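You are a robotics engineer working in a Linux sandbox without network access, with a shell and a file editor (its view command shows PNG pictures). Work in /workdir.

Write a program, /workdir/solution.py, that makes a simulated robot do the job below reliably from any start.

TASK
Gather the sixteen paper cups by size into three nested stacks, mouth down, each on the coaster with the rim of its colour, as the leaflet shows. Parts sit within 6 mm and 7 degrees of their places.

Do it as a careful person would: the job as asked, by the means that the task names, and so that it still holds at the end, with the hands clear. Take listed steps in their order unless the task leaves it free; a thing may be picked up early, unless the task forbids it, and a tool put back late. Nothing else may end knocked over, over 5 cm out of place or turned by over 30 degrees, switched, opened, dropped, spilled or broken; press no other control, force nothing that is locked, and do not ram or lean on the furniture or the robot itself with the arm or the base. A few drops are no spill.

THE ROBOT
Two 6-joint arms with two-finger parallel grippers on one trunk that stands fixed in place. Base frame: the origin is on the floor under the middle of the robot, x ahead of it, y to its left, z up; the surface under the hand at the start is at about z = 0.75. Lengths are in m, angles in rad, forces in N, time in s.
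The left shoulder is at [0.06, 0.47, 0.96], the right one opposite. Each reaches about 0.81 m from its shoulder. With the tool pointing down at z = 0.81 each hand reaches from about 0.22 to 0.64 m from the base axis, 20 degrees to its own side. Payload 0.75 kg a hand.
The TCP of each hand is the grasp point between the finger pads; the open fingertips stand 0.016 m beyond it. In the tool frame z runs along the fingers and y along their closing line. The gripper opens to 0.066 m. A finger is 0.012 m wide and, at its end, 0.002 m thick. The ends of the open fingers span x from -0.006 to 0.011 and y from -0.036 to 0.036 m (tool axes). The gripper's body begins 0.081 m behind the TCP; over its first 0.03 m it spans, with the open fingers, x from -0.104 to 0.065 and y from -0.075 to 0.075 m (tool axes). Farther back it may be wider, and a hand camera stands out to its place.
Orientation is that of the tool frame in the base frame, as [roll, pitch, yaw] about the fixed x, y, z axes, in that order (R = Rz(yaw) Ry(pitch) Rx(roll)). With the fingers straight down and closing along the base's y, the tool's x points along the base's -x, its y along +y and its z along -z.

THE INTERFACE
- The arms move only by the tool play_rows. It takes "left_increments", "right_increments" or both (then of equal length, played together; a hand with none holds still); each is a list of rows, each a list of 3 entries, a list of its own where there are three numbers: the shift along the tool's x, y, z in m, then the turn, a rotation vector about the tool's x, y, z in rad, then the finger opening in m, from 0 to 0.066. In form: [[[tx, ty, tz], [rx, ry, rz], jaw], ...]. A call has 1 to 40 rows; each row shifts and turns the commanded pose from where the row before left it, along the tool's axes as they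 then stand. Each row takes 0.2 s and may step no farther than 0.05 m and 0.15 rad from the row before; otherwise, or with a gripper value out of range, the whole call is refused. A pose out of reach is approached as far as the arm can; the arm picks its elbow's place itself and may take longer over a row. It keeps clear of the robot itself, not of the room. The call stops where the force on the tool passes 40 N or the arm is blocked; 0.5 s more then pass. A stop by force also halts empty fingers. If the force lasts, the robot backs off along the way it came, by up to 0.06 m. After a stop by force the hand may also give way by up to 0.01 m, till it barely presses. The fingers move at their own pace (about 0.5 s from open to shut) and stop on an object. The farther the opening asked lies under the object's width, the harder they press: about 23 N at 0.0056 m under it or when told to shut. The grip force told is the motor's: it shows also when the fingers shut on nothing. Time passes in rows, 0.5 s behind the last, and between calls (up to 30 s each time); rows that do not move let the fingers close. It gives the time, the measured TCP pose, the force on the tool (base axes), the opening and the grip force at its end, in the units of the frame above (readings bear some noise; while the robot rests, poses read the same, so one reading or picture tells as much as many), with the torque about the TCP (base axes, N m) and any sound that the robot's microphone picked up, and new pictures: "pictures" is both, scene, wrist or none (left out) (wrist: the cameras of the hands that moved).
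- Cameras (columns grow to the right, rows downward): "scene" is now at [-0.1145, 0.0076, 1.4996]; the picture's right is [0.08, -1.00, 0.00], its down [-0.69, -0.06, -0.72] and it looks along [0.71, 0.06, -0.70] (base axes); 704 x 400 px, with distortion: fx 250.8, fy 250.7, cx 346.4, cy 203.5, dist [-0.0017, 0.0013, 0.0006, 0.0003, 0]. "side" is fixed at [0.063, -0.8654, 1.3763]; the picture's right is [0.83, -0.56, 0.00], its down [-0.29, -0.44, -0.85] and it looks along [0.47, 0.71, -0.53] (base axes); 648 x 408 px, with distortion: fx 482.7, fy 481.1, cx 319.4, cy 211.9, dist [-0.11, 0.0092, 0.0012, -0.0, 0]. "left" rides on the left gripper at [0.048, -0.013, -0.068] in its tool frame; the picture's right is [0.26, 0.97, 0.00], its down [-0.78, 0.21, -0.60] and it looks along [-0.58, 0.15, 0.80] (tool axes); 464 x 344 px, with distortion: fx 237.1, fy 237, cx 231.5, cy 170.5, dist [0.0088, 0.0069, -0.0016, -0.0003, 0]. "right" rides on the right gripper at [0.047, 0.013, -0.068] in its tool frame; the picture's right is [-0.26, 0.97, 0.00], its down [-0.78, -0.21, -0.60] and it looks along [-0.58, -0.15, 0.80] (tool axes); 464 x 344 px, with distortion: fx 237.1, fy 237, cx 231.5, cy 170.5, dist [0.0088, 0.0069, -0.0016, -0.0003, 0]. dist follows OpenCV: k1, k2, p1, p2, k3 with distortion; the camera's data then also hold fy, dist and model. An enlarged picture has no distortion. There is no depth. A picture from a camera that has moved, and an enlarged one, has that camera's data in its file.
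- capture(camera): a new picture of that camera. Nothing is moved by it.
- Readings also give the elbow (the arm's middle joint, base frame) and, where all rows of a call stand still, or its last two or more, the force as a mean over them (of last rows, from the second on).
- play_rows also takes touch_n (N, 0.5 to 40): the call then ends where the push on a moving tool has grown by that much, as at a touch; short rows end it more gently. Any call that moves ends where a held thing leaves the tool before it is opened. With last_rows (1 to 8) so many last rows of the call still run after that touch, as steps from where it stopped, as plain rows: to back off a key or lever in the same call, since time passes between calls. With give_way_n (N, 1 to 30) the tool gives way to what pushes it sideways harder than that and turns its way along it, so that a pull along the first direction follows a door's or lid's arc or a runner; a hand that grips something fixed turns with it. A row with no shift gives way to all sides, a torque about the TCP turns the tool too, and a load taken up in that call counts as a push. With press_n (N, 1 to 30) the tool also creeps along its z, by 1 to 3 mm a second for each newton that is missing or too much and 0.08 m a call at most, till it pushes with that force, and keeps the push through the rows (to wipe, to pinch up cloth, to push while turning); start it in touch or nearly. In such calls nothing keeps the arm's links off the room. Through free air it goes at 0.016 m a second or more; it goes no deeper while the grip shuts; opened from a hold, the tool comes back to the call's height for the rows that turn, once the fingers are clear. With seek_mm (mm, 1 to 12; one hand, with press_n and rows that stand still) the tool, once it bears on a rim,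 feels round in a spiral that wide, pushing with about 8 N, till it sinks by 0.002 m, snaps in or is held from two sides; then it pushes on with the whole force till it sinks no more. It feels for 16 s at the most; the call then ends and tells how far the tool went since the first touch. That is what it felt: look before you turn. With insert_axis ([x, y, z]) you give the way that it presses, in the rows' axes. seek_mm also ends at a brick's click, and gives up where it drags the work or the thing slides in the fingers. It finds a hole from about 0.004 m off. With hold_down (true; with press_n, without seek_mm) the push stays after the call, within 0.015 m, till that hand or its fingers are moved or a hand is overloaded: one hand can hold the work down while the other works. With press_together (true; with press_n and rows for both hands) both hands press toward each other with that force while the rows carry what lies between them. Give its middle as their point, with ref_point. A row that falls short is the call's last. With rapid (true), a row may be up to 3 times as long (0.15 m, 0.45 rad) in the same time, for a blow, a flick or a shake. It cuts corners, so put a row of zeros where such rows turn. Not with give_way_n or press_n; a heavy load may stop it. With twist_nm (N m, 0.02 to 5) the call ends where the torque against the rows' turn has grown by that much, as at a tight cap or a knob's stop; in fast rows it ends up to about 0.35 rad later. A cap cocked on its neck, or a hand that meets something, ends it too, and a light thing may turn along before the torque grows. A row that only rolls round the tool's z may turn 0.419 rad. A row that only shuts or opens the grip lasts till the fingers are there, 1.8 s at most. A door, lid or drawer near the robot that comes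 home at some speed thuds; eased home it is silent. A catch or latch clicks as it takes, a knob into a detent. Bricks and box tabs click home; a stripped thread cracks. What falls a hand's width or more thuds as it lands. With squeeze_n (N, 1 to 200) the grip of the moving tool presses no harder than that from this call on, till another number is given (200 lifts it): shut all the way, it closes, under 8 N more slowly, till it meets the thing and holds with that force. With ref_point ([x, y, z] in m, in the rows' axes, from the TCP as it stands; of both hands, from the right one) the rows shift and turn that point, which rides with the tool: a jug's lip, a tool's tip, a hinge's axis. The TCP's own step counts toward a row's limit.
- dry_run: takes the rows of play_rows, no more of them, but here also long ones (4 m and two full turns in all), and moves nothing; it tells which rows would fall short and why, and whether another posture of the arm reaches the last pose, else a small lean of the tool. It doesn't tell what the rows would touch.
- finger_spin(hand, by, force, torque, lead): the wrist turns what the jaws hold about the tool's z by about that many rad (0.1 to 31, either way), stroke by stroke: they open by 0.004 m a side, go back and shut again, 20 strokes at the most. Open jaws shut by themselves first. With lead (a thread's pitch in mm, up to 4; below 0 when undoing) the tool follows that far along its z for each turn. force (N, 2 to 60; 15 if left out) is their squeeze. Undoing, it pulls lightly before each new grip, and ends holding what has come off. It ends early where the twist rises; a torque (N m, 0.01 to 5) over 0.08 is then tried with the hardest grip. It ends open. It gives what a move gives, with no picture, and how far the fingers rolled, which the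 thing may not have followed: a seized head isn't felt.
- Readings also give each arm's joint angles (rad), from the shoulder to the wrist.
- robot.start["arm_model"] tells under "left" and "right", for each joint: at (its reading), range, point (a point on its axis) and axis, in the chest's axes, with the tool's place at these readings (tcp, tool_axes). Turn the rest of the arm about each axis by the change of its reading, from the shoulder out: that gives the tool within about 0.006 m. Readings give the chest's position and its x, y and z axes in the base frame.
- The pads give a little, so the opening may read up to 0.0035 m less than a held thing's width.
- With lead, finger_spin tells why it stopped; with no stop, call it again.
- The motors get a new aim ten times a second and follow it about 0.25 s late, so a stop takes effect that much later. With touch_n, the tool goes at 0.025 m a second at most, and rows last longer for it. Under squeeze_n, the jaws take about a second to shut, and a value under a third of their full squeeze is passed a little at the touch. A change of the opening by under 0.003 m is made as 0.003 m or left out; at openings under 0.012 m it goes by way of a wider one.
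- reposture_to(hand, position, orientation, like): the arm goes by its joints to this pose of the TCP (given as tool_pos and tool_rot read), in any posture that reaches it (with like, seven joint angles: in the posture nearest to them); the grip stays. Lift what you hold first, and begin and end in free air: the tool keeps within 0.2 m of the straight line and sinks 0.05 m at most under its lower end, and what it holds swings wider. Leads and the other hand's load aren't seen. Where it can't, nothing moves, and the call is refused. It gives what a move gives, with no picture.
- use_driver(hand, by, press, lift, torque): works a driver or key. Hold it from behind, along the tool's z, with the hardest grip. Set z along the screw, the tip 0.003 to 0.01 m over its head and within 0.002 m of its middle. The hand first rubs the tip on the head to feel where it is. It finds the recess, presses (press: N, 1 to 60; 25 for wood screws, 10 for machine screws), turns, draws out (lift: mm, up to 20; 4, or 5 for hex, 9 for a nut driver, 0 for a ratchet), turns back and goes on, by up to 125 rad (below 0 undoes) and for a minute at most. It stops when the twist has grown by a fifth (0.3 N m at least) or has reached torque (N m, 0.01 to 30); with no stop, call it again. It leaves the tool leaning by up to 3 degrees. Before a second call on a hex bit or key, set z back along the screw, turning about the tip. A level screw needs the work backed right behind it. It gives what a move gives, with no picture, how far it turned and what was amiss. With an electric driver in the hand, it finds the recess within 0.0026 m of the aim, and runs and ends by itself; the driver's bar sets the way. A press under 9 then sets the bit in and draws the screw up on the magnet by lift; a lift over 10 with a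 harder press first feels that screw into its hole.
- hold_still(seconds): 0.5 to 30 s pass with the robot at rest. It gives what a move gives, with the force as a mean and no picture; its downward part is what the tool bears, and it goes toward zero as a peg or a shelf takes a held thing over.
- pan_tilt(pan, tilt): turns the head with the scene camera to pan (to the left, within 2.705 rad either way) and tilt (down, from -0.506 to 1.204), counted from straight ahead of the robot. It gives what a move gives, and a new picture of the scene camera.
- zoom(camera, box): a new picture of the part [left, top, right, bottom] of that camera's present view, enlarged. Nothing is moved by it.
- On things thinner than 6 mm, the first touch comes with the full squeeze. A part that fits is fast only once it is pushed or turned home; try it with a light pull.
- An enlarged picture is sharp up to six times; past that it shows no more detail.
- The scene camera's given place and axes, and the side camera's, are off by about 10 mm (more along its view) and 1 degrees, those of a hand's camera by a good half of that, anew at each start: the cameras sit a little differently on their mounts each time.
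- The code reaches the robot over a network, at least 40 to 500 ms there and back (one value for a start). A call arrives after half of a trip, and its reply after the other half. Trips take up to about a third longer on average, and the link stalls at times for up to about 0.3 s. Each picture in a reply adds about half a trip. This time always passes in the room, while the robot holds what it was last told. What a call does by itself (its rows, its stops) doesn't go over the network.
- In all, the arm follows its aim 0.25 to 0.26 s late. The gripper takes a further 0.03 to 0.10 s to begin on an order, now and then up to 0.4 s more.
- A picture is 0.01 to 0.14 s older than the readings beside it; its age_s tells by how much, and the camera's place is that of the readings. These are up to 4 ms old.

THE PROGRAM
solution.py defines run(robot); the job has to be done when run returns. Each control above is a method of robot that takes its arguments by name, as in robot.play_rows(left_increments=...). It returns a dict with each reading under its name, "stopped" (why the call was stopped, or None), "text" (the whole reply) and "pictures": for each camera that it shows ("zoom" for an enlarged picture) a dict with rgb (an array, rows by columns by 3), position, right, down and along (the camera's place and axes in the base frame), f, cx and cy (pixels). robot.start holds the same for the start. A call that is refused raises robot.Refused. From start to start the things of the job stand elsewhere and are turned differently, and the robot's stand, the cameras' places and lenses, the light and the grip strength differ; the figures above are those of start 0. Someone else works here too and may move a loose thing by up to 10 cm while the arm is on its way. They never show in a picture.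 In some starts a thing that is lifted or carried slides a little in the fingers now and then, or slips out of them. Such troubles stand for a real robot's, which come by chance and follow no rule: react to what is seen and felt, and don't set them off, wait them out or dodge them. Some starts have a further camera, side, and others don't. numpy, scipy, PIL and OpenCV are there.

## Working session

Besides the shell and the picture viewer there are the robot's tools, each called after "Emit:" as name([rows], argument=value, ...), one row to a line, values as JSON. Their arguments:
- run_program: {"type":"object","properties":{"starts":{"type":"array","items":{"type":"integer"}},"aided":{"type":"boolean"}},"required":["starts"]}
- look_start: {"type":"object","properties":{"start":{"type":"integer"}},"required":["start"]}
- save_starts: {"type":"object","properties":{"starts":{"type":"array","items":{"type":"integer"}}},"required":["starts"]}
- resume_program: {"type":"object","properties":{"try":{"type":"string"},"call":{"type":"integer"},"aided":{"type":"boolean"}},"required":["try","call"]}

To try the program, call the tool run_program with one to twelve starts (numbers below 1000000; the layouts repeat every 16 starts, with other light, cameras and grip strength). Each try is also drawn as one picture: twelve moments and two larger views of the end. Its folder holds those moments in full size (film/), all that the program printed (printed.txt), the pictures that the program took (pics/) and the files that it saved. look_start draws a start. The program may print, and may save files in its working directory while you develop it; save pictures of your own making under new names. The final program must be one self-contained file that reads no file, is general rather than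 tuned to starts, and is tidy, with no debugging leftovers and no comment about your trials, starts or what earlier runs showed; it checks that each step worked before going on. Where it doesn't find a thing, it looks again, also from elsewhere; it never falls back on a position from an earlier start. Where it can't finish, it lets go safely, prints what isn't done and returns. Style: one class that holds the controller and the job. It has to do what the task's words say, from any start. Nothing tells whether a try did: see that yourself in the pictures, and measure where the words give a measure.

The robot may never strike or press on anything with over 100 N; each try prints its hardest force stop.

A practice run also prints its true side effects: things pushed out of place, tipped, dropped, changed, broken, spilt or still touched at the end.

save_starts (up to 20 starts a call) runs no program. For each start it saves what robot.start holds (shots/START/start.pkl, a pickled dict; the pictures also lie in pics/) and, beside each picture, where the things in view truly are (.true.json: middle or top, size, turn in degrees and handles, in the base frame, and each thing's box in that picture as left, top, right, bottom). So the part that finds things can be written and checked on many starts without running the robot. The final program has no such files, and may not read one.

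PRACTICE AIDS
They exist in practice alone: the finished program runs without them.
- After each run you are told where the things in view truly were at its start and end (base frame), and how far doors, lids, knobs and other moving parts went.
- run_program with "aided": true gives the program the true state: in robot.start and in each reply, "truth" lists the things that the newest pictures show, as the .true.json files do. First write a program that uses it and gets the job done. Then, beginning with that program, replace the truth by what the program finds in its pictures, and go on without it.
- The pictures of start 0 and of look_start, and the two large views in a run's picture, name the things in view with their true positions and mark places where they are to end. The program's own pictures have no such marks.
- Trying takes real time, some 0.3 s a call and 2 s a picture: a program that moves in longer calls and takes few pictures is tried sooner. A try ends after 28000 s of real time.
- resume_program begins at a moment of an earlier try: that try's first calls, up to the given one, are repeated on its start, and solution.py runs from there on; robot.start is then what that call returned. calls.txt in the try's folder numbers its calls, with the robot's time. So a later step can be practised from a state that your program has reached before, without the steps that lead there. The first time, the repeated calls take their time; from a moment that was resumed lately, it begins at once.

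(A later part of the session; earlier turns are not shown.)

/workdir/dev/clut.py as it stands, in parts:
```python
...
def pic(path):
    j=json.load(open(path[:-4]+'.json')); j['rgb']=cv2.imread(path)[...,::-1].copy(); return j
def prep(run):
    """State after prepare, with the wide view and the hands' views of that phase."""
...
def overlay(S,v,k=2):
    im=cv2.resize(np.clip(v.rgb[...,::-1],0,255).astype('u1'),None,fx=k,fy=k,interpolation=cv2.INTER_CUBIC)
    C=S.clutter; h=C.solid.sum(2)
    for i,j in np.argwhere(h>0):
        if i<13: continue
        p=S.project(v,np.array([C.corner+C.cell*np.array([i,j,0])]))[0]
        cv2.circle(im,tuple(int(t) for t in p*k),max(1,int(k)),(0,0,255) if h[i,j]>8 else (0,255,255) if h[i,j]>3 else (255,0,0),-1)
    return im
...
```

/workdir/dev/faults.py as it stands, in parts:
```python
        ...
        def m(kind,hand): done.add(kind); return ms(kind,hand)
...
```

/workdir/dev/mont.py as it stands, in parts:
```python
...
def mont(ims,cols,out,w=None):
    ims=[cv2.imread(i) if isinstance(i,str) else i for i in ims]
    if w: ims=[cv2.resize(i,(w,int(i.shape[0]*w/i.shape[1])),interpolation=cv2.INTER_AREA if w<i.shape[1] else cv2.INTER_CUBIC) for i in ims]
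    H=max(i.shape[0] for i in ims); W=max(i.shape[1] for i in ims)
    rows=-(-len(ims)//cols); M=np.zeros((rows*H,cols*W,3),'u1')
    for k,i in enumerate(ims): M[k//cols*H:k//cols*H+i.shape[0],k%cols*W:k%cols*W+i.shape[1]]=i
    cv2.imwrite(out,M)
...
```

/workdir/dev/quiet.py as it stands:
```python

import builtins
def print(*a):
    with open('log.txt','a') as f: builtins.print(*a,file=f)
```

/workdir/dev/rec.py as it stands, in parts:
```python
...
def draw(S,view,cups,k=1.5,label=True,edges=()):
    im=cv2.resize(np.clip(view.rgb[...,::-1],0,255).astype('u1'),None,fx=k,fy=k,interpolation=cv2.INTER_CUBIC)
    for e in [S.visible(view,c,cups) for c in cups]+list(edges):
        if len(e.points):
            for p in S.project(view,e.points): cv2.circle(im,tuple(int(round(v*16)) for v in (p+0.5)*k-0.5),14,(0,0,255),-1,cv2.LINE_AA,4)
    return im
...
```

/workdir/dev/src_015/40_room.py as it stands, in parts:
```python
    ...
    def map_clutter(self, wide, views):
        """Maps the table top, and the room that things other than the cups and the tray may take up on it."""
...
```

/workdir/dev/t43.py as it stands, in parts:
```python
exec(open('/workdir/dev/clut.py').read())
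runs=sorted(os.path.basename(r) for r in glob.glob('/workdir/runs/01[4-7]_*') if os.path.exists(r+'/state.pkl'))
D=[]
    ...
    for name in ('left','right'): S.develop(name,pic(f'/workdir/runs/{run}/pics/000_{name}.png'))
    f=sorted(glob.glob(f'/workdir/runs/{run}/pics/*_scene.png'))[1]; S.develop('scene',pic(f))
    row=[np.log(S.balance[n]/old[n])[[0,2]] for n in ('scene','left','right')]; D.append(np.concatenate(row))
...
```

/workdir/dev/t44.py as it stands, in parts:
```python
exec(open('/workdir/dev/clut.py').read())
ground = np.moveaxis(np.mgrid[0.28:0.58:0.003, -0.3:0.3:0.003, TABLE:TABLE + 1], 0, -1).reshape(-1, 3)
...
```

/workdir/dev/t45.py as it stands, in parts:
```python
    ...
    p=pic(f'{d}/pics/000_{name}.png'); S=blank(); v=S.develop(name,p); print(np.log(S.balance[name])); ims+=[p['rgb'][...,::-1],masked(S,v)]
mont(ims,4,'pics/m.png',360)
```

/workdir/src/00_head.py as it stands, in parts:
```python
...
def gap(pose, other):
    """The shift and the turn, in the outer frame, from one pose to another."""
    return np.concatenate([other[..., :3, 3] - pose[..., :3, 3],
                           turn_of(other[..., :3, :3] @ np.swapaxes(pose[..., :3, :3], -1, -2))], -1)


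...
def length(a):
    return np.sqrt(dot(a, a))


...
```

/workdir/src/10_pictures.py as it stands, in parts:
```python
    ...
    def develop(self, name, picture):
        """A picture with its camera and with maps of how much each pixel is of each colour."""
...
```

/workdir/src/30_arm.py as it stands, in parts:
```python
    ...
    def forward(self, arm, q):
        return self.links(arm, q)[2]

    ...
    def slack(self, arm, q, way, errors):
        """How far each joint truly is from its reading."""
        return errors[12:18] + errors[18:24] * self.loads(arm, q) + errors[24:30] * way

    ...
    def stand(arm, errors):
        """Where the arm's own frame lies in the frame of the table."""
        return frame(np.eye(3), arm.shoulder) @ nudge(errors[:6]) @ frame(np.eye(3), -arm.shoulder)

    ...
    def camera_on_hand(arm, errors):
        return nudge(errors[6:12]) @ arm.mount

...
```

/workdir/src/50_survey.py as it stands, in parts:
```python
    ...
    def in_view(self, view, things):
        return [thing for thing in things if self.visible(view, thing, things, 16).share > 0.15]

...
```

```bash
cd /workdir && cat > dev/t48.py <<'E'
exec(open('/workdir/dev/clut.py').read())
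_state=state
def state(run,name='state.pkl'):
    S=_state(run,name); S.balance={}
    for n in ('left','right'): S.develop(n,pic(f'/workdir/runs/{run}/pics/000_{n}.png'))
    S.develop('scene',pic(sorted(glob.glob(f'/workdir/runs/{run}/pics/*_scene.png'))[1])); return S
ims=[]
for run in sys.argv[1:]:
    S,wide,views=prep(run); S.map_clutter(wide,views); im=overlay(S,wide,1); cv2.putText(im,run[-7:],(4,390),0,0.6,(0,255,0),2); ims.append(im)
mont(ims,3,'pics/m.png',640)
E
python dev/t48.py 016_start{32,33,34,35,36,37,38,39} 017_start43
```

```text
(no output)
```

View /workdir/pics/m.png

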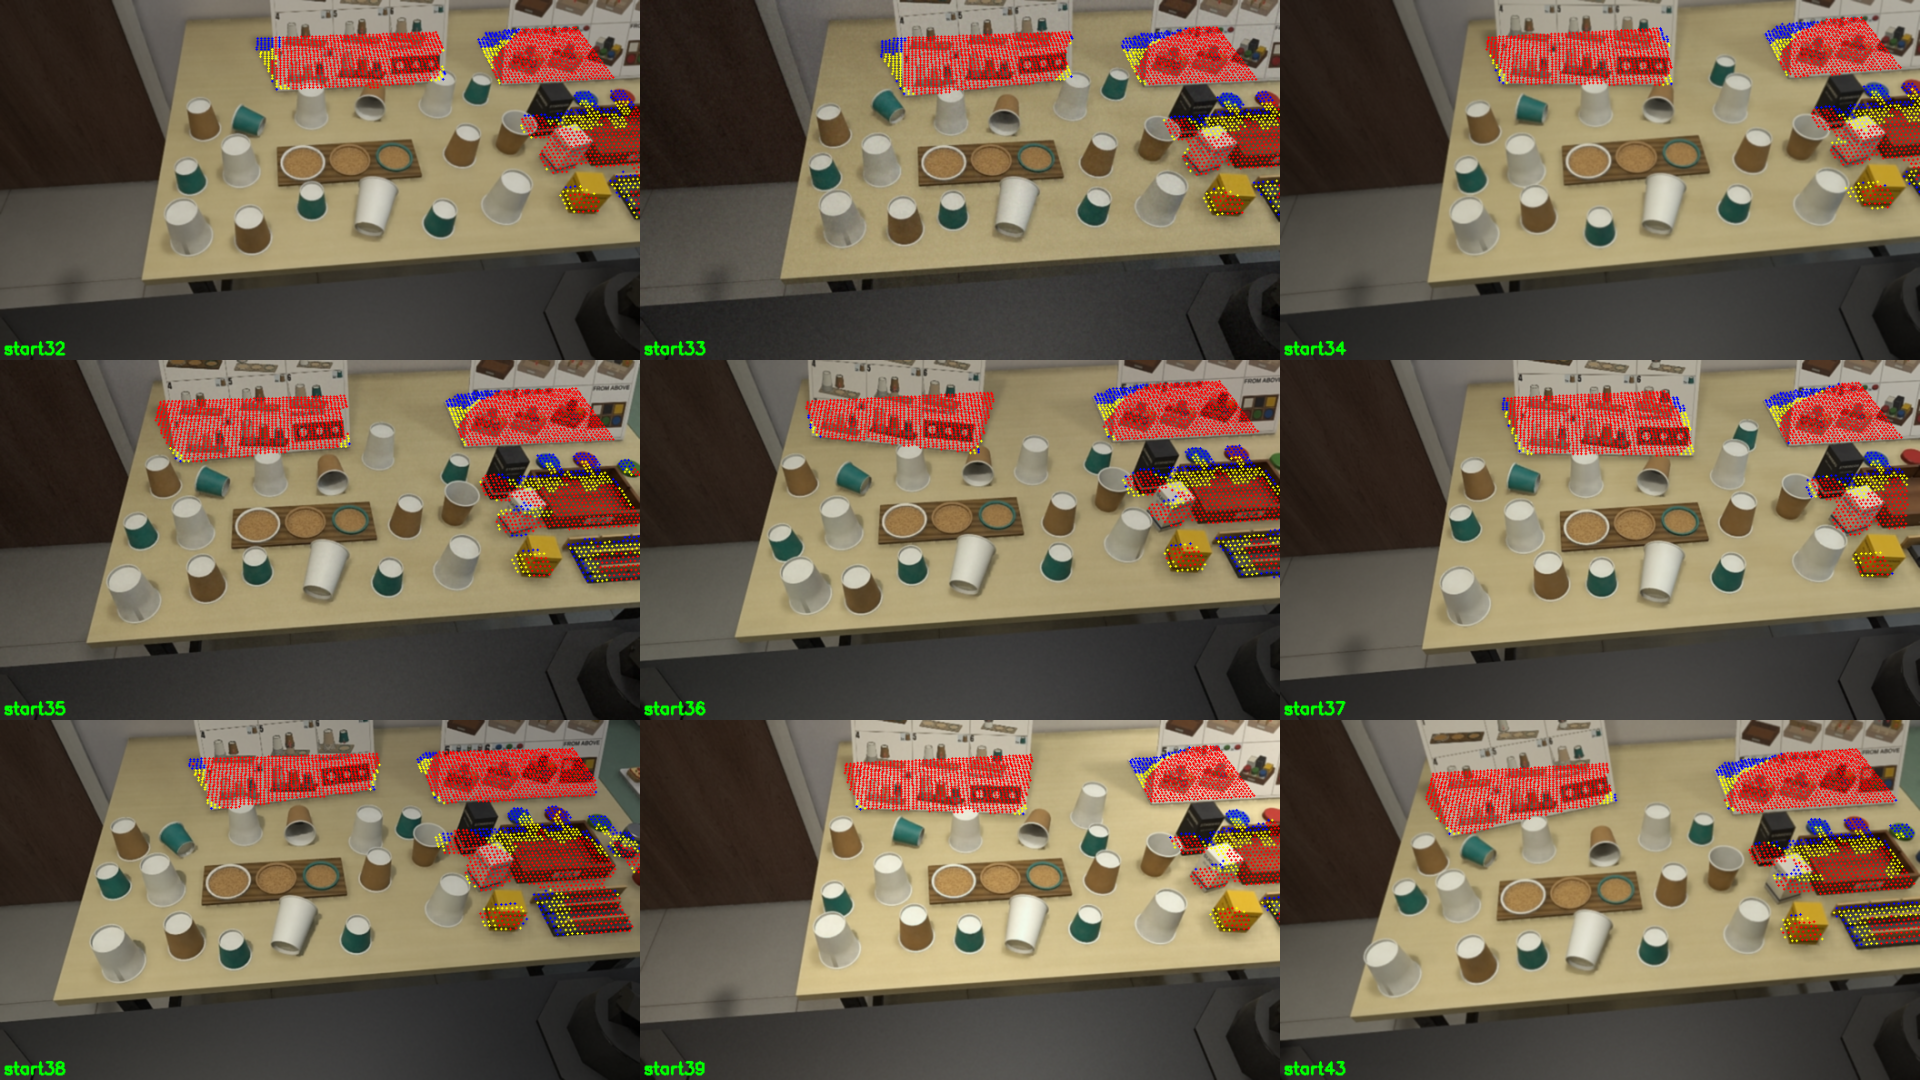

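```bash
cd /workdir && cat dev/x8.py; cat src/*.py dev/rec.py dev/quiet.py dev/x8.py > solution.py; python -c "import ast;ast.parse(open('/workdir/solution.py').read())"; df -h /workdir | tail -1
```

```text
def run(robot):
    S=CupStacker(robot); t=time.time()
    S.work()
    S.note('end',[S.overview()]+S.closeups([S.tray])); dump(S,'end.pkl')
    print('\n'*0+'END',{k:(len(v),(1000*S.stack_error(k)[0]).round(1).tolist()) for k,v in S.stacks.items()},round(time.time()-t),'s')
/dev/vda        252G  9.0G   73G  12% /
```

Emit:
run_program(starts=[1074,1035,1028,1068,1043,1057,1011,1014,1037,1005,1000,1025])

```text
start 1074: the program ran to its end; ended at 1467 s after 1082 calls; force stops 0; side effects: none; picture: runs/022_start1074/film.png
truly, at the start (base frame, m): 
truly, at the end (base frame, m): coaster board middle [0.483, -0.125, 0.756], turned -90.0 degrees; large paper cup middle [0.482, -0.027, 0.828], turned 4.0 degrees; large paper cup middle [0.482, -0.027, 0.82], turned -25.0 degrees; large paper cup middle [0.482, -0.027, 0.844], turned -27.0 degrees; large paper cup middle [0.482, -0.028, 0.812], turned 51.0 degrees; large paper cup middle [0.482, -0.028, 0.804], turned 126.0 degrees; large paper cup middle [0.482, -0.027, 0.836], turned 78.0 degrees; medium paper cup middle [0.485, -0.128, 0.805], turned -104.0 degrees; medium paper cup middle [0.485, -0.129, 0.797], turned -14.0 degrees; medium paper cup middle [0.485, -0.129, 0.813], turned -14.0 degrees; medium paper cup middle [0.485, -0.129, 0.829], turned 106.0 degrees; medium paper cup middle [0.485, -0.129, 0.821], turned -89.0 degrees; small paper cup middle [0.483, -0.226, 0.788], turned -63.0 degrees; small paper cup middle [0.483, -0.225, 0.796], turned -2.0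 degrees; small paper cup middle [0.484, -0.225, 0.812], turned -32.0 degrees; small paper cup middle [0.484, -0.225, 0.82], turned 73.0 degrees

start 1035: the program ran to its end; ended at 1502 s after 1059 calls; force stops 0; side effects: none; picture: runs/022_start1035/film.png
truly, at the start (base frame, m): 
truly, at the end (base frame, m): coaster board middle [0.483, 0.025, 0.756], turned -90.0 degrees; large paper cup middle [0.484, 0.121, 0.812], turned -114.0 degrees; large paper cup middle [0.485, 0.12, 0.836], turned 125.0 degrees; large paper cup middle [0.485, 0.121, 0.828], turned -84.0 degrees; large paper cup middle [0.484, 0.121, 0.804], turned 36.0 degrees; large paper cup middle [0.485, 0.12, 0.844], turned -175.0 degrees; large paper cup middle [0.485, 0.121, 0.82], turned 156.0 degrees; medium paper cup middle [0.486, 0.021, 0.805], turned -178.0 degrees; medium paper cup middle [0.485, 0.021, 0.797], turned 62.0 degrees; medium paper cup middle [0.486, 0.021, 0.813], turned 1.0 degrees; medium paper cup middle [0.486, 0.021, 0.829], turned 46.0 degrees; medium paper cup middle [0.486, 0.021, 0.821], turned 106.0 degrees; small paper cup middle [0.483, -0.075, 0.804], turned -103.0 degrees; small paper cup middle [0.483, -0.074, 0.796], turned -59.0 degrees; small paper cup middle [0.483, -0.075, 0.812], turned -62.0 degrees; small paper cup middle [0.483, -0.075, 0.82], turned 88.0 degrees

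start 1028: the program ran to its end; ended at 1643 s after 1050 calls; force stops 0; side effects: none; picture: runs/022_start1028/film.png
truly, at the start (base frame, m): 
truly, at the end (base frame, m): coaster board middle [0.483, -0.025, 0.756], turned -90.0 degrees; large paper cup middle [0.485, 0.07, 0.82], turned -87.0 degrees; large paper cup middle [0.485, 0.07, 0.836], turned 65.0 degrees; large paper cup middle [0.485, 0.07, 0.844], turned -130.0 degrees; large paper cup middle [0.484, 0.07, 0.812], turned 32.0 degrees; large paper cup middle [0.485, 0.07, 0.828], turned 93.0 degrees; large paper cup middle [0.484, 0.07, 0.804], turned -149.0 degrees; medium paper cup middle [0.485, -0.03, 0.805], turned -105.0 degrees; medium paper cup middle [0.484, -0.03, 0.797], turned -46.0 degrees; medium paper cup middle [0.485, -0.03, 0.813], turned -30.0 degrees; medium paper cup middle [0.485, -0.03, 0.829], turned 60.0 degrees; medium paper cup middle [0.485, -0.03, 0.821], turned -75.0 degrees; small paper cup middle [0.485, -0.124, 0.796], turned -107.0 degrees; small paper cup middle [0.485, -0.124, 0.788], turned -48.0 degrees; small paper cup middle [0.486, -0.124, 0.812], turned -46.0 degrees; small paper cup middle [0.486, -0.124, 0.82], turned 59.0 degrees

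start 1068: the program ran to its end; ended at 1400 s after 1061 calls; force stops 0; side effects: none; picture: runs/022_start1068/film.png
truly, at the start (base frame, m): 
truly, at the end (base frame, m): coaster board middle [0.483, -0.025, 0.756], turned -90.0 degrees; large paper cup middle [0.484, 0.07, 0.82], turned -79.0 degrees; large paper cup middle [0.484, 0.069, 0.836], turned 118.0 degrees; large paper cup middle [0.484, 0.069, 0.844], turned -2.0 degrees; large paper cup middle [0.484, 0.07, 0.812], turned 55.0 degrees; large paper cup middle [0.484, 0.07, 0.828], turned -167.0 degrees; large paper cup middle [0.484, 0.07, 0.804], turned -171.0 degrees; medium paper cup middle [0.485, -0.028, 0.805], turned -133.0 degrees; medium paper cup middle [0.485, -0.028, 0.797], turned -29.0 degrees; medium paper cup middle [0.486, -0.028, 0.813], turned -13.0 degrees; medium paper cup middle [0.486, -0.028, 0.829], turned 62.0 degrees; medium paper cup middle [0.486, -0.028, 0.821], turned 47.0 degrees; small paper cup middle [0.484, -0.125, 0.796], turned -113.0 degrees; small paper cup middle [0.484, -0.125, 0.788], turned -38.0 degrees; small paper cup middle [0.485, -0.125, 0.812], turned -39.0 degrees; small paper cup middle [0.485, -0.125, 0.82], turned 51.0 degrees

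start 1043: the program ran to its end; ended at 1731 s after 1079 calls; force stops 0; side effects: none; picture: runs/022_start1043/film.png
truly, at the start (base frame, m): 
truly, at the end (base frame, m): coaster board middle [0.483, -0.025, 0.756], turned -90.0 degrees; large paper cup middle [0.483, 0.071, 0.82], turned -89.0 degrees; large paper cup middle [0.483, 0.071, 0.836], turned 92.0 degrees; large paper cup middle [0.483, 0.072, 0.844], turned 2.0 degrees; large paper cup middle [0.483, 0.071, 0.812], turned 43.0 degrees; large paper cup middle [0.483, 0.071, 0.828], turned 152.0 degrees; large paper cup middle [0.483, 0.07, 0.804], turned -153.0 degrees; medium paper cup middle [0.486, -0.029, 0.805], turned -104.0 degrees; medium paper cup middle [0.485, -0.029, 0.797], turned -28.0 degrees; medium paper cup middle [0.486, -0.028, 0.813], turned 76.0 degrees; medium paper cup middle [0.486, -0.028, 0.829], turned 46.0 degrees; medium paper cup middle [0.486, -0.028, 0.821], turned 106.0 degrees; small paper cup middle [0.484, -0.125, 0.804], turned -125.0 degrees; small paper cup middle [0.484, -0.126, 0.788], turned -34.0 degrees; small paper cup middle [0.484, -0.125, 0.812], turned -51.0 degrees; small paper cup middle [0.484, -0.125, 0.82], turned 69.0 degrees

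start 1057: the program ran to its end; ended at 1557 s after 1099 calls; force stops 0; side effects: none; picture: runs/022_start1057/film.png
truly, at the start (base frame, m): 
truly, at the end (base frame, m): coaster board middle [0.483, -0.125, 0.756], turned -90.0 degrees; large paper cup middle [0.486, -0.029, 0.828], turned -7.0 degrees; large paper cup middle [0.485, -0.029, 0.804], turned -26.0 degrees; large paper cup middle [0.485, -0.029, 0.844], turned 38.0 degrees; large paper cup middle [0.486, -0.029, 0.82], turned 38.0 degrees; large paper cup middle [0.485, -0.029, 0.812], turned 112.0 degrees; large paper cup middle [0.485, -0.029, 0.836], turned -157.0 degrees; medium paper cup middle [0.485, -0.129, 0.797], turned -96.0 degrees; medium paper cup middle [0.485, -0.129, 0.805], turned -20.0 degrees; medium paper cup middle [0.486, -0.129, 0.821], turned -49.0 degrees; medium paper cup middle [0.485, -0.129, 0.813], turned 86.0 degrees; medium paper cup middle [0.486, -0.129, 0.829], turned 11.0 degrees; small paper cup middle [0.484, -0.225, 0.788], turned -95.0 degrees; small paper cup middle [0.484, -0.225, 0.796], turned -22.0 degrees; small paper cup middle [0.484, -0.225, 0.812], turned -53.0 degrees; small paper cup middle [0.484, -0.225, 0.82], turned 82.0 degrees

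start 1011: the program ran to its end; ended at 1387 s after 1050 calls; force stops 0; side effects: none; picture: runs/022_start1011/film.png
truly, at the start (base frame, m): 
truly, at the end (base frame, m): coaster board middle [0.483, -0.025, 0.756], turned -90.0 degrees; large paper cup middle [0.486, 0.07, 0.82], turned -94.0 degrees; large paper cup middle [0.486, 0.07, 0.836], turned 72.0 degrees; large paper cup middle [0.486, 0.07, 0.844], turned -138.0 degrees; large paper cup middle [0.485, 0.07, 0.812], turned 42.0 degrees; large paper cup middle [0.486, 0.07, 0.828], turned 117.0 degrees; large paper cup middle [0.485, 0.07, 0.804], turned -169.0 degrees; medium paper cup middle [0.485, -0.03, 0.805], turned -104.0 degrees; medium paper cup middle [0.485, -0.03, 0.797], turned -29.0 degrees; medium paper cup middle [0.485, -0.03, 0.813], turned 77.0 degrees; medium paper cup middle [0.485, -0.029, 0.829], turned 61.0 degrees; medium paper cup middle [0.485, -0.029, 0.821], turned 121.0 degrees; small paper cup middle [0.484, -0.124, 0.804], turned -123.0 degrees; small paper cup middle [0.484, -0.125, 0.788], turned -33.0 degrees; small paper cup middle [0.484, -0.124, 0.812], turned -62.0 degrees; small paper cup middle [0.484, -0.124, 0.82], turned 58.0 degrees

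start 1014: the program ran to its end; ended at 1516 s after 1058 calls; force stops 0; side effects: none; picture: runs/022_start1014/film.png
truly, at the start (base frame, m): 
truly, at the end (base frame, m): coaster board middle [0.483, 0.025, 0.756], turned -90.0 degrees; large paper cup middle [0.484, 0.119, 0.82], turned -107.0 degrees; large paper cup middle [0.484, 0.119, 0.828], turned 119.0 degrees; large paper cup middle [0.484, 0.12, 0.844], turned 15.0 degrees; large paper cup middle [0.484, 0.119, 0.812], turned 29.0 degrees; large paper cup middle [0.484, 0.12, 0.836], turned -165.0 degrees; large paper cup middle [0.484, 0.119, 0.804], turned 178.0 degrees; medium paper cup middle [0.485, 0.02, 0.805], turned 91.0 degrees; medium paper cup middle [0.485, 0.02, 0.797], turned 46.0 degrees; medium paper cup middle [0.486, 0.02, 0.813], turned 16.0 degrees; medium paper cup middle [0.486, 0.02, 0.829], turned 50.0 degrees; medium paper cup middle [0.486, 0.02, 0.821], turned -143.0 degrees; small paper cup middle [0.485, -0.074, 0.804], turned -132.0 degrees; small paper cup middle [0.486, -0.074, 0.796], turned -56.0 degrees; small paper cup middle [0.485, -0.074, 0.812], turned -56.0 degrees; small paper cup middle [0.485, -0.074, 0.82], turned 94.0 degrees

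start 1037: the program ran to its end; ended at 1401 s after 996 calls; force stops 0; side effects: none; picture: runs/022_start1037/film.png
truly, at the start (base frame, m): 
truly, at the end (base frame, m): coaster board middle [0.483, -0.025, 0.756], turned -90.0 degrees; large paper cup middle [0.484, 0.07, 0.82], turned -99.0 degrees; large paper cup middle [0.485, 0.07, 0.836], turned 95.0 degrees; large paper cup middle [0.485, 0.07, 0.844], turned -130.0 degrees; large paper cup middle [0.484, 0.07, 0.812], turned 37.0 degrees; large paper cup middle [0.485, 0.07, 0.828], turned 155.0 degrees; large paper cup middle [0.484, 0.07, 0.804], turned -127.0 degrees; medium paper cup middle [0.486, -0.028, 0.805], turned -13.0 degrees; medium paper cup middle [0.485, -0.028, 0.797], turned -28.0 degrees; medium paper cup middle [0.486, -0.028, 0.813], turned 78.0 degrees; medium paper cup middle [0.486, -0.029, 0.829], turned 63.0 degrees; medium paper cup middle [0.486, -0.029, 0.821], turned 108.0 degrees; small paper cup middle [0.485, -0.124, 0.788], turned -102.0 degrees; small paper cup middle [0.486, -0.124, 0.796], turned -14.0 degrees; small paper cup middle [0.486, -0.125, 0.812], turned -58.0 degrees; small paper cup middle [0.486, -0.125, 0.82], turned 80.0 degrees

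start 1005: the program ran to its end; ended at 1590 s after 1085 calls; force stops 0; side effects: none; picture: runs/022_start1005/film.png
truly, at the start (base frame, m): 
truly, at the end (base frame, m): coaster board middle [0.483, -0.025, 0.756], turned -90.0 degrees; large paper cup middle [0.485, 0.07, 0.82], turned -101.0 degrees; large paper cup middle [0.485, 0.07, 0.836], turned 93.0 degrees; large paper cup middle [0.486, 0.07, 0.844], turned -117.0 degrees; large paper cup middle [0.485, 0.07, 0.812], turned 35.0 degrees; large paper cup middle [0.485, 0.07, 0.828], turned 153.0 degrees; large paper cup middle [0.484, 0.069, 0.804], turned -114.0 degrees; medium paper cup middle [0.483, -0.03, 0.805], turned -13.0 degrees; medium paper cup middle [0.483, -0.03, 0.797], turned -28.0 degrees; medium paper cup middle [0.483, -0.03, 0.813], turned 76.0 degrees; medium paper cup middle [0.483, -0.03, 0.829], turned -44.0 degrees; medium paper cup middle [0.483, -0.03, 0.821], turned 16.0 degrees; small paper cup middle [0.484, -0.126, 0.788], turned -102.0 degrees; small paper cup middle [0.484, -0.126, 0.796], turned -12.0 degrees; small paper cup middle [0.484, -0.126, 0.812], turned -72.0 degrees; small paper cup middle [0.484, -0.126, 0.82], turned 93.0 degrees

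start 1000: the program ran to its end; ended at 3214 s after 1763 calls; force stops 0; side effects: stack large1 on the floor; picture: runs/022_start1000/film.png
truly, at the start (base frame, m): 
truly, at the end (base frame, m): coaster board middle [0.489, -0.121, 0.756], turned -92.0 degrees; large paper cup middle [0.493, -0.024, 0.828], turned -139.0 degrees; large paper cup middle [0.122, -0.581, 0.033], turned 158.0 degrees; large paper cup middle [0.493, -0.024, 0.836], turned -124.0 degrees; large paper cup middle [0.493, -0.024, 0.82], turned 56.0 degrees; large paper cup middle [0.493, -0.024, 0.804], turned 146.0 degrees; large paper cup middle [0.493, -0.024, 0.812], turned 161.0 degrees; medium paper cup middle [0.488, -0.127, 0.797], turned -99.0 degrees; medium paper cup middle [0.488, -0.127, 0.805], turned -10.0 degrees; medium paper cup middle [0.488, -0.127, 0.813], turned -41.0 degrees; medium paper cup middle [0.488, -0.127, 0.821], turned 153.0 degrees; medium paper cup middle [0.487, -0.128, 0.829], turned 60.0 degrees; small paper cup middle [0.485, -0.222, 0.788], turned -65.0 degrees; small paper cup middle [0.485, -0.222, 0.796], turned -125.0 degrees; small paper cup middle [0.484, -0.222, 0.812], turned -6.0 degrees; small paper cup middle [0.484, -0.222, 0.82], turned 84.0 degrees

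start 1025: the program ran to its end; ended at 1742 s after 1107 calls; force stops 0; side effects: none; picture: runs/022_start1025/film.png
truly, at the start (base frame, m): 
truly, at the end (base frame, m): coaster board middle [0.483, -0.125, 0.756], turned -90.0 degrees; large paper cup middle [0.482, -0.029, 0.828], turned -1.0 degrees; large paper cup middle [0.483, -0.029, 0.812], turned -29.0 degrees; large paper cup middle [0.483, -0.029, 0.844], turned -62.0 degrees; large paper cup middle [0.483, -0.029, 0.82], turned 29.0 degrees; large paper cup middle [0.483, -0.03, 0.804], turned 106.0 degrees; large paper cup middle [0.483, -0.029, 0.836], turned -152.0 degrees; medium paper cup middle [0.483, -0.128, 0.797], turned -95.0 degrees; medium paper cup middle [0.483, -0.128, 0.805], turned -19.0 degrees; medium paper cup middle [0.484, -0.129, 0.821], turned -47.0 degrees; medium paper cup middle [0.483, -0.129, 0.813], turned 88.0 degrees; medium paper cup middle [0.484, -0.129, 0.829], turned 13.0 degrees; small paper cup middle [0.484, -0.225, 0.788], turned -99.0 degrees; small paper cup middle [0.484, -0.224, 0.796], turned -24.0 degrees; small paper cup middle [0.485, -0.224, 0.812], turned -55.0 degrees; small paper cup middle [0.485, -0.224, 0.82], turned 80.0 degrees
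```

```bash
cd /workdir && head -75 runs/022_start1000/log.txt | cut -c1-175; for r in runs/022_*; do echo "$r: $(grep -v '^   #\|-> \|prepared\|END\|> search_tray' $r/log.txt | cut -c1-60 | sort | uniq -c | tr -s ' ' | tr '\n' ';' | cut -c1-300)"; done
```

```text
  > search_tray
prepared {'white': 0, 'brown': 0, 'teal': 0} [10, 9]
white down [ 0.61 -0.32] right lean -15/14 cost 0.28 -> seat
   #1 t=165 sight d=[ 9.7  7.1 -1.1] dyaw=0.0 fits=[0.79, 0.9, 0.8, 0.78, 0.86]
   #2 t=172 sight d=[-0.7 -0.  -1. ] dyaw=0.0 fits=[0.87, 0.84, 0.87, 0.05, 0.76]
   #3 t=182 held sq=0.91 d=[ 0.2  0.4 -0.5] turn=[ 0.2 -0.4 -0. ] slid=0.6 agreement=0.5 info=[-6.1 -8.9 -0.3]
   #4 t=189 held sq=0.91 d=[-0.  0.  0.] turn=[ 0.1 -0.2 -0. ] slid=0.3 agreement=0.51 info=[-1.  -0.8 -1. ]
   #5 t=200 held sq=0.91 d=[ 0.  0. -0.] turn=[ 0. -0. -0.] slid=0.1 agreement=0.5 info=[ 0.2 -0.8  0.1]
   #6 t=206 held sq=0.91 d=[ 0.1  0.1 -0. ] turn=[ 0.   0.1 -0. ] slid=0.3 agreement=0.51 info=[-1.3 -1.8 -1.2]
   #7 t=221 stack d=[-3.6 -2.5  3.8] dyaw=0.0 agreement=0.66 info=floor 0.0124 axis [-0.0869 -0.0687 -0.9939] off [-11.5  -8.8]
  > straighten white
   #8 t=231 sight d=[ 9.4  8.1 -1.4] dyaw=0.0 fits=[0.76, 0.93, 0.76, 0.74, 0.88]
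something has moved at [ 0.64 -0.02]
  > straighten white
   #9 t=247 sight d=[ 9.7  7.4 -1.3] dyaw=0.0 fits=[0.78, 0.91, 0.78, 0.74, 0.88]
   #10 t=253 sight d=[-1.7  0.6 -0. ] dyaw=0.0 fits=[0.7, 0.85, 0.7, 0.06, 0.7]
   #11 t=284 stack d=[2.7 1.8 0.9] dyaw=0.0 agreement=0.6 info=floor 0.0133 axis [-0.0882 -0.0656 -0.9939] off [-9.  -6.6]
white down [ 0.64 -0.02] right lean -45/14 cost 1.11 -> seat
   #12 t=295 sight d=[8.1 6.9 0.6] dyaw=0.0 fits=[0.81, 0.77, 0.81, 0.76, 0.6]
   #13 t=306 sight d=[ 0.3  0.2 -0.8] dyaw=0.0 fits=[0.72, 0.68, 0.73, 0.04, 0.61]
   #14 t=317 held sq=0.94 d=[-2.  -0.1  0.3] turn=[-0.1 -0.   0.1] slid=2.0 agreement=0.47 info=[-2.7 -5.3 -3. ]
   #15 t=326 held sq=0.94 d=[-0.   0.   0.1] turn=[ 0.1 -0.3 -0.1] slid=0.5 agreement=0.95 info=[0. 0. 0.]
   #16 t=336 held sq=0.94 d=[ 0.1  0.1 -0.1] turn=[ 0. -0. -0.] slid=0.1 agreement=0.82 info=[-0.5  0.2 -0.5]
   #17 t=344 held sq=0.96 d=[ 5.1 -0.4 -3.5] turn=[-0.3  7.7  0.3] slid=18.4 agreement=0.28 info=[-0.5  1.3 -0.3]
the white cup has shifted on the way down
  > inspect white
  > peek
   #18 t=368 stack d=[-1.7  1.7  4.1] dyaw=0.0 agreement=0.69 info=floor 0.0171 axis [-0.0514 -0.0523 -0.9973] off [-10.5  -4.8]
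  > destination
  < destination True down [ 0.4964 -0.0059]
   #19 t=378 held sq=0.95 d=[-3.2 -0.2  3. ] turn=[-0.4 -3.8  0.4] slid=10.5 agreement=0.54 info=[0. 0. 0.]
   #20 t=382 held sq=0.94 d=[-0.7 -0.1 -1.4] turn=[-0.6 -3.   0.6] slid=4.7 agreement=0.65 info=[0. 0. 0.]
   #21 t=392 held sq=0.92 d=[ 1.  -0.8 -6.9] turn=[-0.8 -9.1  0.7] slid=10.3 agreement=0.87 info=[0. 0. 0.]
   #22 t=399 held sq=0.93 d=[ 9.3  0.7 -6.9] turn=[-0.4  1.7  0.3] slid=14.4 agreement=0.4 info=[-0.7 -1.3 -0. ]
   #23 t=403 held sq=0.93 d=[ 0.5  0.8 -0.2] turn=[-0.   0.3  0. ] slid=1.4 agreement=0.44 info=[-0.2 -1.  -0.3]
   #24 t=413 held sq=0.93 d=[ 0.8 -0.2 -0.6] turn=[-0.1 -0.1  0.1] slid=0.9 agreement=0.66 info=[ 0.1 -0.1 -0.2]
   #25 t=422 held sq=0.92 d=[ 2.6  0.6 -2.5] turn=[ 0.2 -3.5 -0.1] slid=2.0 agreement=0.62 info=[0.7 0.2 0.3]
   #26 t=440 stack d=[2.8 3.8 9.6] dyaw=0.0 agreement=0.65 info=floor 0.0259 axis [-0.0702 -0.0459 -0.9965] off [-12.7  -4.6]
  > straighten white
   #27 t=449 sight d=[ 7.5  6.9 -0.7] dyaw=0.0 fits=[0.46, 0.9, 0.54, 0.75, 0.86]
   #28 t=456 sight d=[-1.1  0.4 -0. ] dyaw=0.0 fits=[0.44, 0.84, 0.44, 0.06, 0.76]
   #29 t=488 stack d=[-6.1  5.6  9.6] dyaw=0.0 agreement=0.58 info=floor 0.0352 axis [-0.0396 -0.0038 -0.9992] off [-16.    4.9]
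  > search_tray
  > inspect white
  > peek
   #30 t=504 stack d=[17.1 -2.5 -0.2] dyaw=0.0 agreement=0.63 info=floor 0.0159 axis [-0.005  -0.0016 -1.    ] off [0.7 2.2]
white down [ 0.37 -0.38] right lean -15/14 cost 0.56 -> seat
   #31 t=511 sight d=[10.1  7.4  0.1] dyaw=0.0 fits=[0.92, 0.9, 0.92, 0.86, 0.83]
   #32 t=520 sight d=[ 1.4  0.7 -0.4] dyaw=0.0 fits=[0.83, 0.87, 0.83, 0.02, 0.77]
something has moved at [ 0.52 -0.42]
   #33 t=528 find info=missing [1, 0, 0] found white down [ 0.3698 -0.3835] 0 s=0.83
white down [0.48 0.13] left lean -30/14 cost 0.57 -> seat
   #34 t=538 sight d=[0.6 0.3 0.2] dyaw=0.0 fits=[0.83, 0.74, 0.83, 0.95, 0.59]
   #35 t=542 sight d=[ 0.3 -0.   0.2] dyaw=0.0 fits=[0.8, 0.74, 0.8, 0.85, 0.57]
   #36 t=554 held sq=0.92 d=[-0.2  0.6  0.2] turn=[ 0.  -0.2 -0. ] slid=0.9 agreement=0.82 info=[-0.6 -0.3  0.2]
   #37 t=559 held sq=0.92 d=[-0.5 -0.   0.1] turn=[-0.   0.5  0. ] slid=0.3 agreement=0.64 info=[-1.3 -0.3 -0.3]
   #38 t=567 held sq=0.92 d=[-0.1  0.   0. ] turn=[ 0.   0.2 -0. ] slid=0.2 agreement=0.73 info=[-0.3  0.3  0.9]
   #39 t=579 held sq=0.92 d=[ 0.6 -0.  -0.1] turn=[-0.  -0.5  0. ] slid=0.4 agreement=0.58 info=[-1.3 -0.3 -0.1]
   #40 t=603 stack d=[ 0.3  1.7 -0.2] dyaw=0.0 agreement=0.82 info=floor 0.0238 axis [-0.0001  0.0003 -1.    ] off [0.8 2.7]
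white down [ 0.37 -0.38] right lean 30/14 cost 0.73 -> seat
   #41 t=612 sight d=[ 7.9  7.1 -3.5] dyaw=0.0 fits=[0.97, 1.0, 0.97, 0.91, 0.96]
   #42 t=618 sight d=[ 1.1 -0.3  0.5] dyaw=0.0 fits=[1.0, 1.0, 1.0, 0.06, 0.84]
   #43 t=628 held sq=0.92 d=[0.7 0.3 0.1] turn=[0. 0. 0.] slid=0.7 agreement=0.56 info=[-1.8 -2.6  0.3]
   #44 t=639 held sq=0.92 d=[-0.1  0.2 -0. ] turn=[0.  0.1 0. ] slid=0.1 agreement=0.77 info=[0. 0. 0.]
something has moved at [0.34 0.1 ]
  > destination
  < destination True down [0.5104 0.0027]
   #45 t=663 held sq=0.91 d=[-5.   0.5  0.4] turn=[0.3 3.  0.2] slid=2.8 agreement=0.79 info=[ 0.1 -0.3  0.3]
   #46 t=669 held sq=0.91 d=[-0.5  0.1 -0.4] turn=[0.  4.4 0. ] slid=6.4 agreement=0.71 info=[-0.5 -4.6 -0.7]
   #47 t=673 held sq=0.91 d=[ 0.2 -0.  -0.5] turn=[0.1 0.6 0. ] slid=1.1 agreement=0.72 info=[-0.6  0.7 -0.5]
something has moved at [ 0.36 -0.13]
  > destination
  < destination True down [0.5104 0.0027]
the right arm was stopped: stopped in row 26 (right hand): the held thing left the tool; the commanded pose is now the measured one
   #48 t=704 find info=missing [1, 1, 0] found brown up [ 0.5178 -0.4247] 0 s=0.96
runs/022_start1000:  1 < destination True down [ 0.4964 -0.0059]; 1 < destination True down [ 0.5079 -0.1943]; 1 < destination True down [ 0.5092 -0.099 ]; 1 < destination True down [ 0.5093 -0.0981]; 3 < destination True down [ 0.5093 -0.1943]; 1 < destination True down [ 0.5098 -0.0985]; 1 < destination True down [ 0
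runs/022_start1005:  1 the right arm was stopped: stopped in row 1 (right hand): th;
runs/022_start1011: 
runs/022_start1014: 
runs/022_start1025:  1 the right arm was stopped: stopped in row 31 (right hand): t;
runs/022_start1028: 
runs/022_start1035:  1 the brown cup is not where it was;
runs/022_start1037: 
runs/022_start1043: 
runs/022_start1057:  1 the white cup is not where it was;
runs/022_start1068:  1 the left arm was stopped: stopped in row 23 (left hand): the;
runs/022_start1074: 
```

View /workdir/runs/022_start1000/film.png

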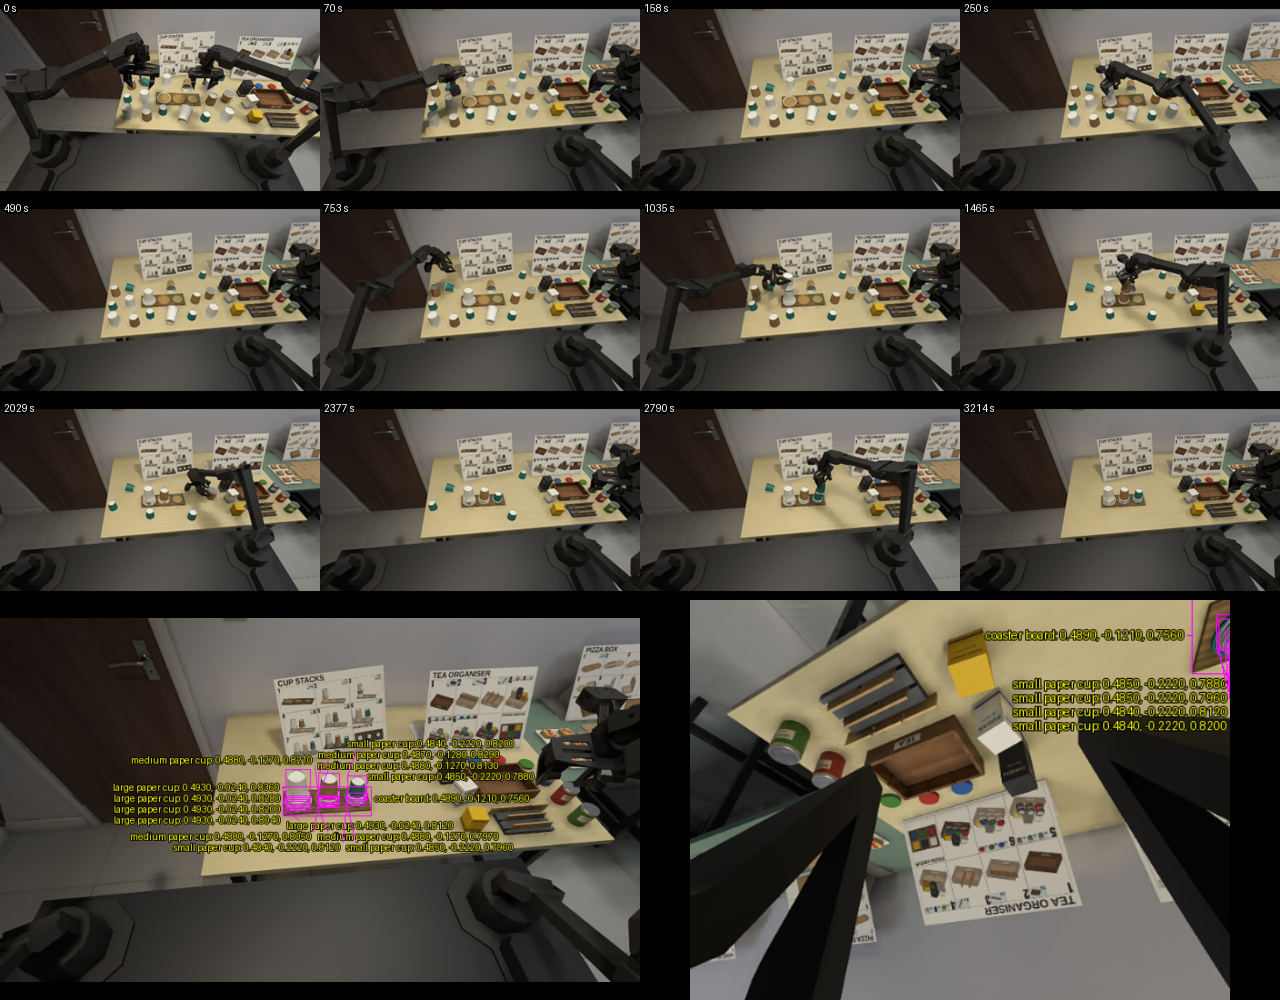

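```bash
cd /workdir && cat > dev/t50.py <<'E'
exec(open('/workdir/dev/clut.py').read())
run=sys.argv[1]; S,wide,views=prep(run); ims=[]
for arm in S.arms:
    print(arm.name,'errors',arm.errors.round(4))
    for s in arm.shots:
        p=S.stand(arm,arm.errors)@S.forward(arm,s.joints+S.slack(arm,s.joints,s.way,arm.errors))@S.camera_on_hand(arm,arm.errors)
        g=gap(s.pose,p); print('   ',(1000*g).round(1),'chi',round(float(length(s.sharp@g)),1))
for v in views:
    if v.name==sys.argv[2]:
        im=draw(S,v,S.in_view(v,S.loose+[S.tray]),1,False); cv2.putText(im,v.file+('*' if v.shot else ''),(4,20),0,0.7,(0,255,0),2); ims.append(im)
mont(ims,4,'pics/m.png',None)
E
python dev/t50.py 022_start1000 right
```

```text
left errors [ 0.0089  0.0159  0.0025  0.0019  0.0032  0.0001 -0.0057  0.0031 -0.0053 -0.007  -0.0121  0.0019  0.0001 -0.0027  0.0043  0.066  -0.0045  0.0361  0.     -0.0004 -0.0005
  0.003   0.0012  0.     -0.0005 -0.0006 -0.0007 -0.0003 -0.0008 -0.0007]
    [ 0.4  0.   1.2 -0.7  1.5  0.8] chi 1.9
    [ 0.7  0.8 -0.5 -1.2 -0.  -2.6] chi 1.5
    [-0.2 -0.2  0.9 -1.2 -0.5  2.3] chi 1.3
    [ 0.4 -0.   0.1 -1.   1.2  0.6] chi 1.0
    [-0.3 -0.5  0.4  3.7 -0.1 -0.1] chi 1.3
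    [-0.9 -1.3 -0.3  1.2 -2.2  0.2] chi 2.3
    [ 0.2  0.3 -0.1 -1.6  2.3  2.7] chi 1.7
    [ 1.1  0.4  0.1 -0.9  4.7 -0.5] chi 2.4
    [-0.4  0.2 -0.1 -0.2 -1.2 -0.5] chi 0.9
    [-0.2 -0.1 -0.6  0.5 -2.6 -0.4] chi 1.6
right errors [ 0.0257  0.0273 -0.0001  0.      0.0032  0.0206 -0.0036 -0.0055  0.007   0.0031  0.0038  0.      0.0116  0.0067 -0.0108 -0.0517 -0.0393  0.0001  0.     -0.0004 -0.0037
  0.0037  0.004   0.     -0.0005 -0.0009 -0.0009 -0.0011 -0.0008 -0.0007]
    [  8.3   6.7  -1.9   0.9 -11.4  11.4] chi 24.4
    [  9.6   7.5  -0.6  -0.3 -13.3   7.5] chi 22.5
    [ 7.9  8.4 -0.1 -2.6 -9.7 12.3] chi 23.7
    [  9.2   6.8  -0.6  -4.6 -12.    7.6] chi 23.2
    [  7.5   6.3  -0.1   1.  -16.5   9.2] chi 22.1
    [  8.    7.3  -1.5  -5.5 -14.7   4.7] chi 24.0
    [  8.3   7.1  -2.3   4.3 -11.9  16.6] chi 25.4
    [ 7.9  8.6 -0.6  2.1 -9.3 13.5] chi 23.4
    [  9.3   8.   -0.7   2.8 -13.2  12.2] chi 26.5
```

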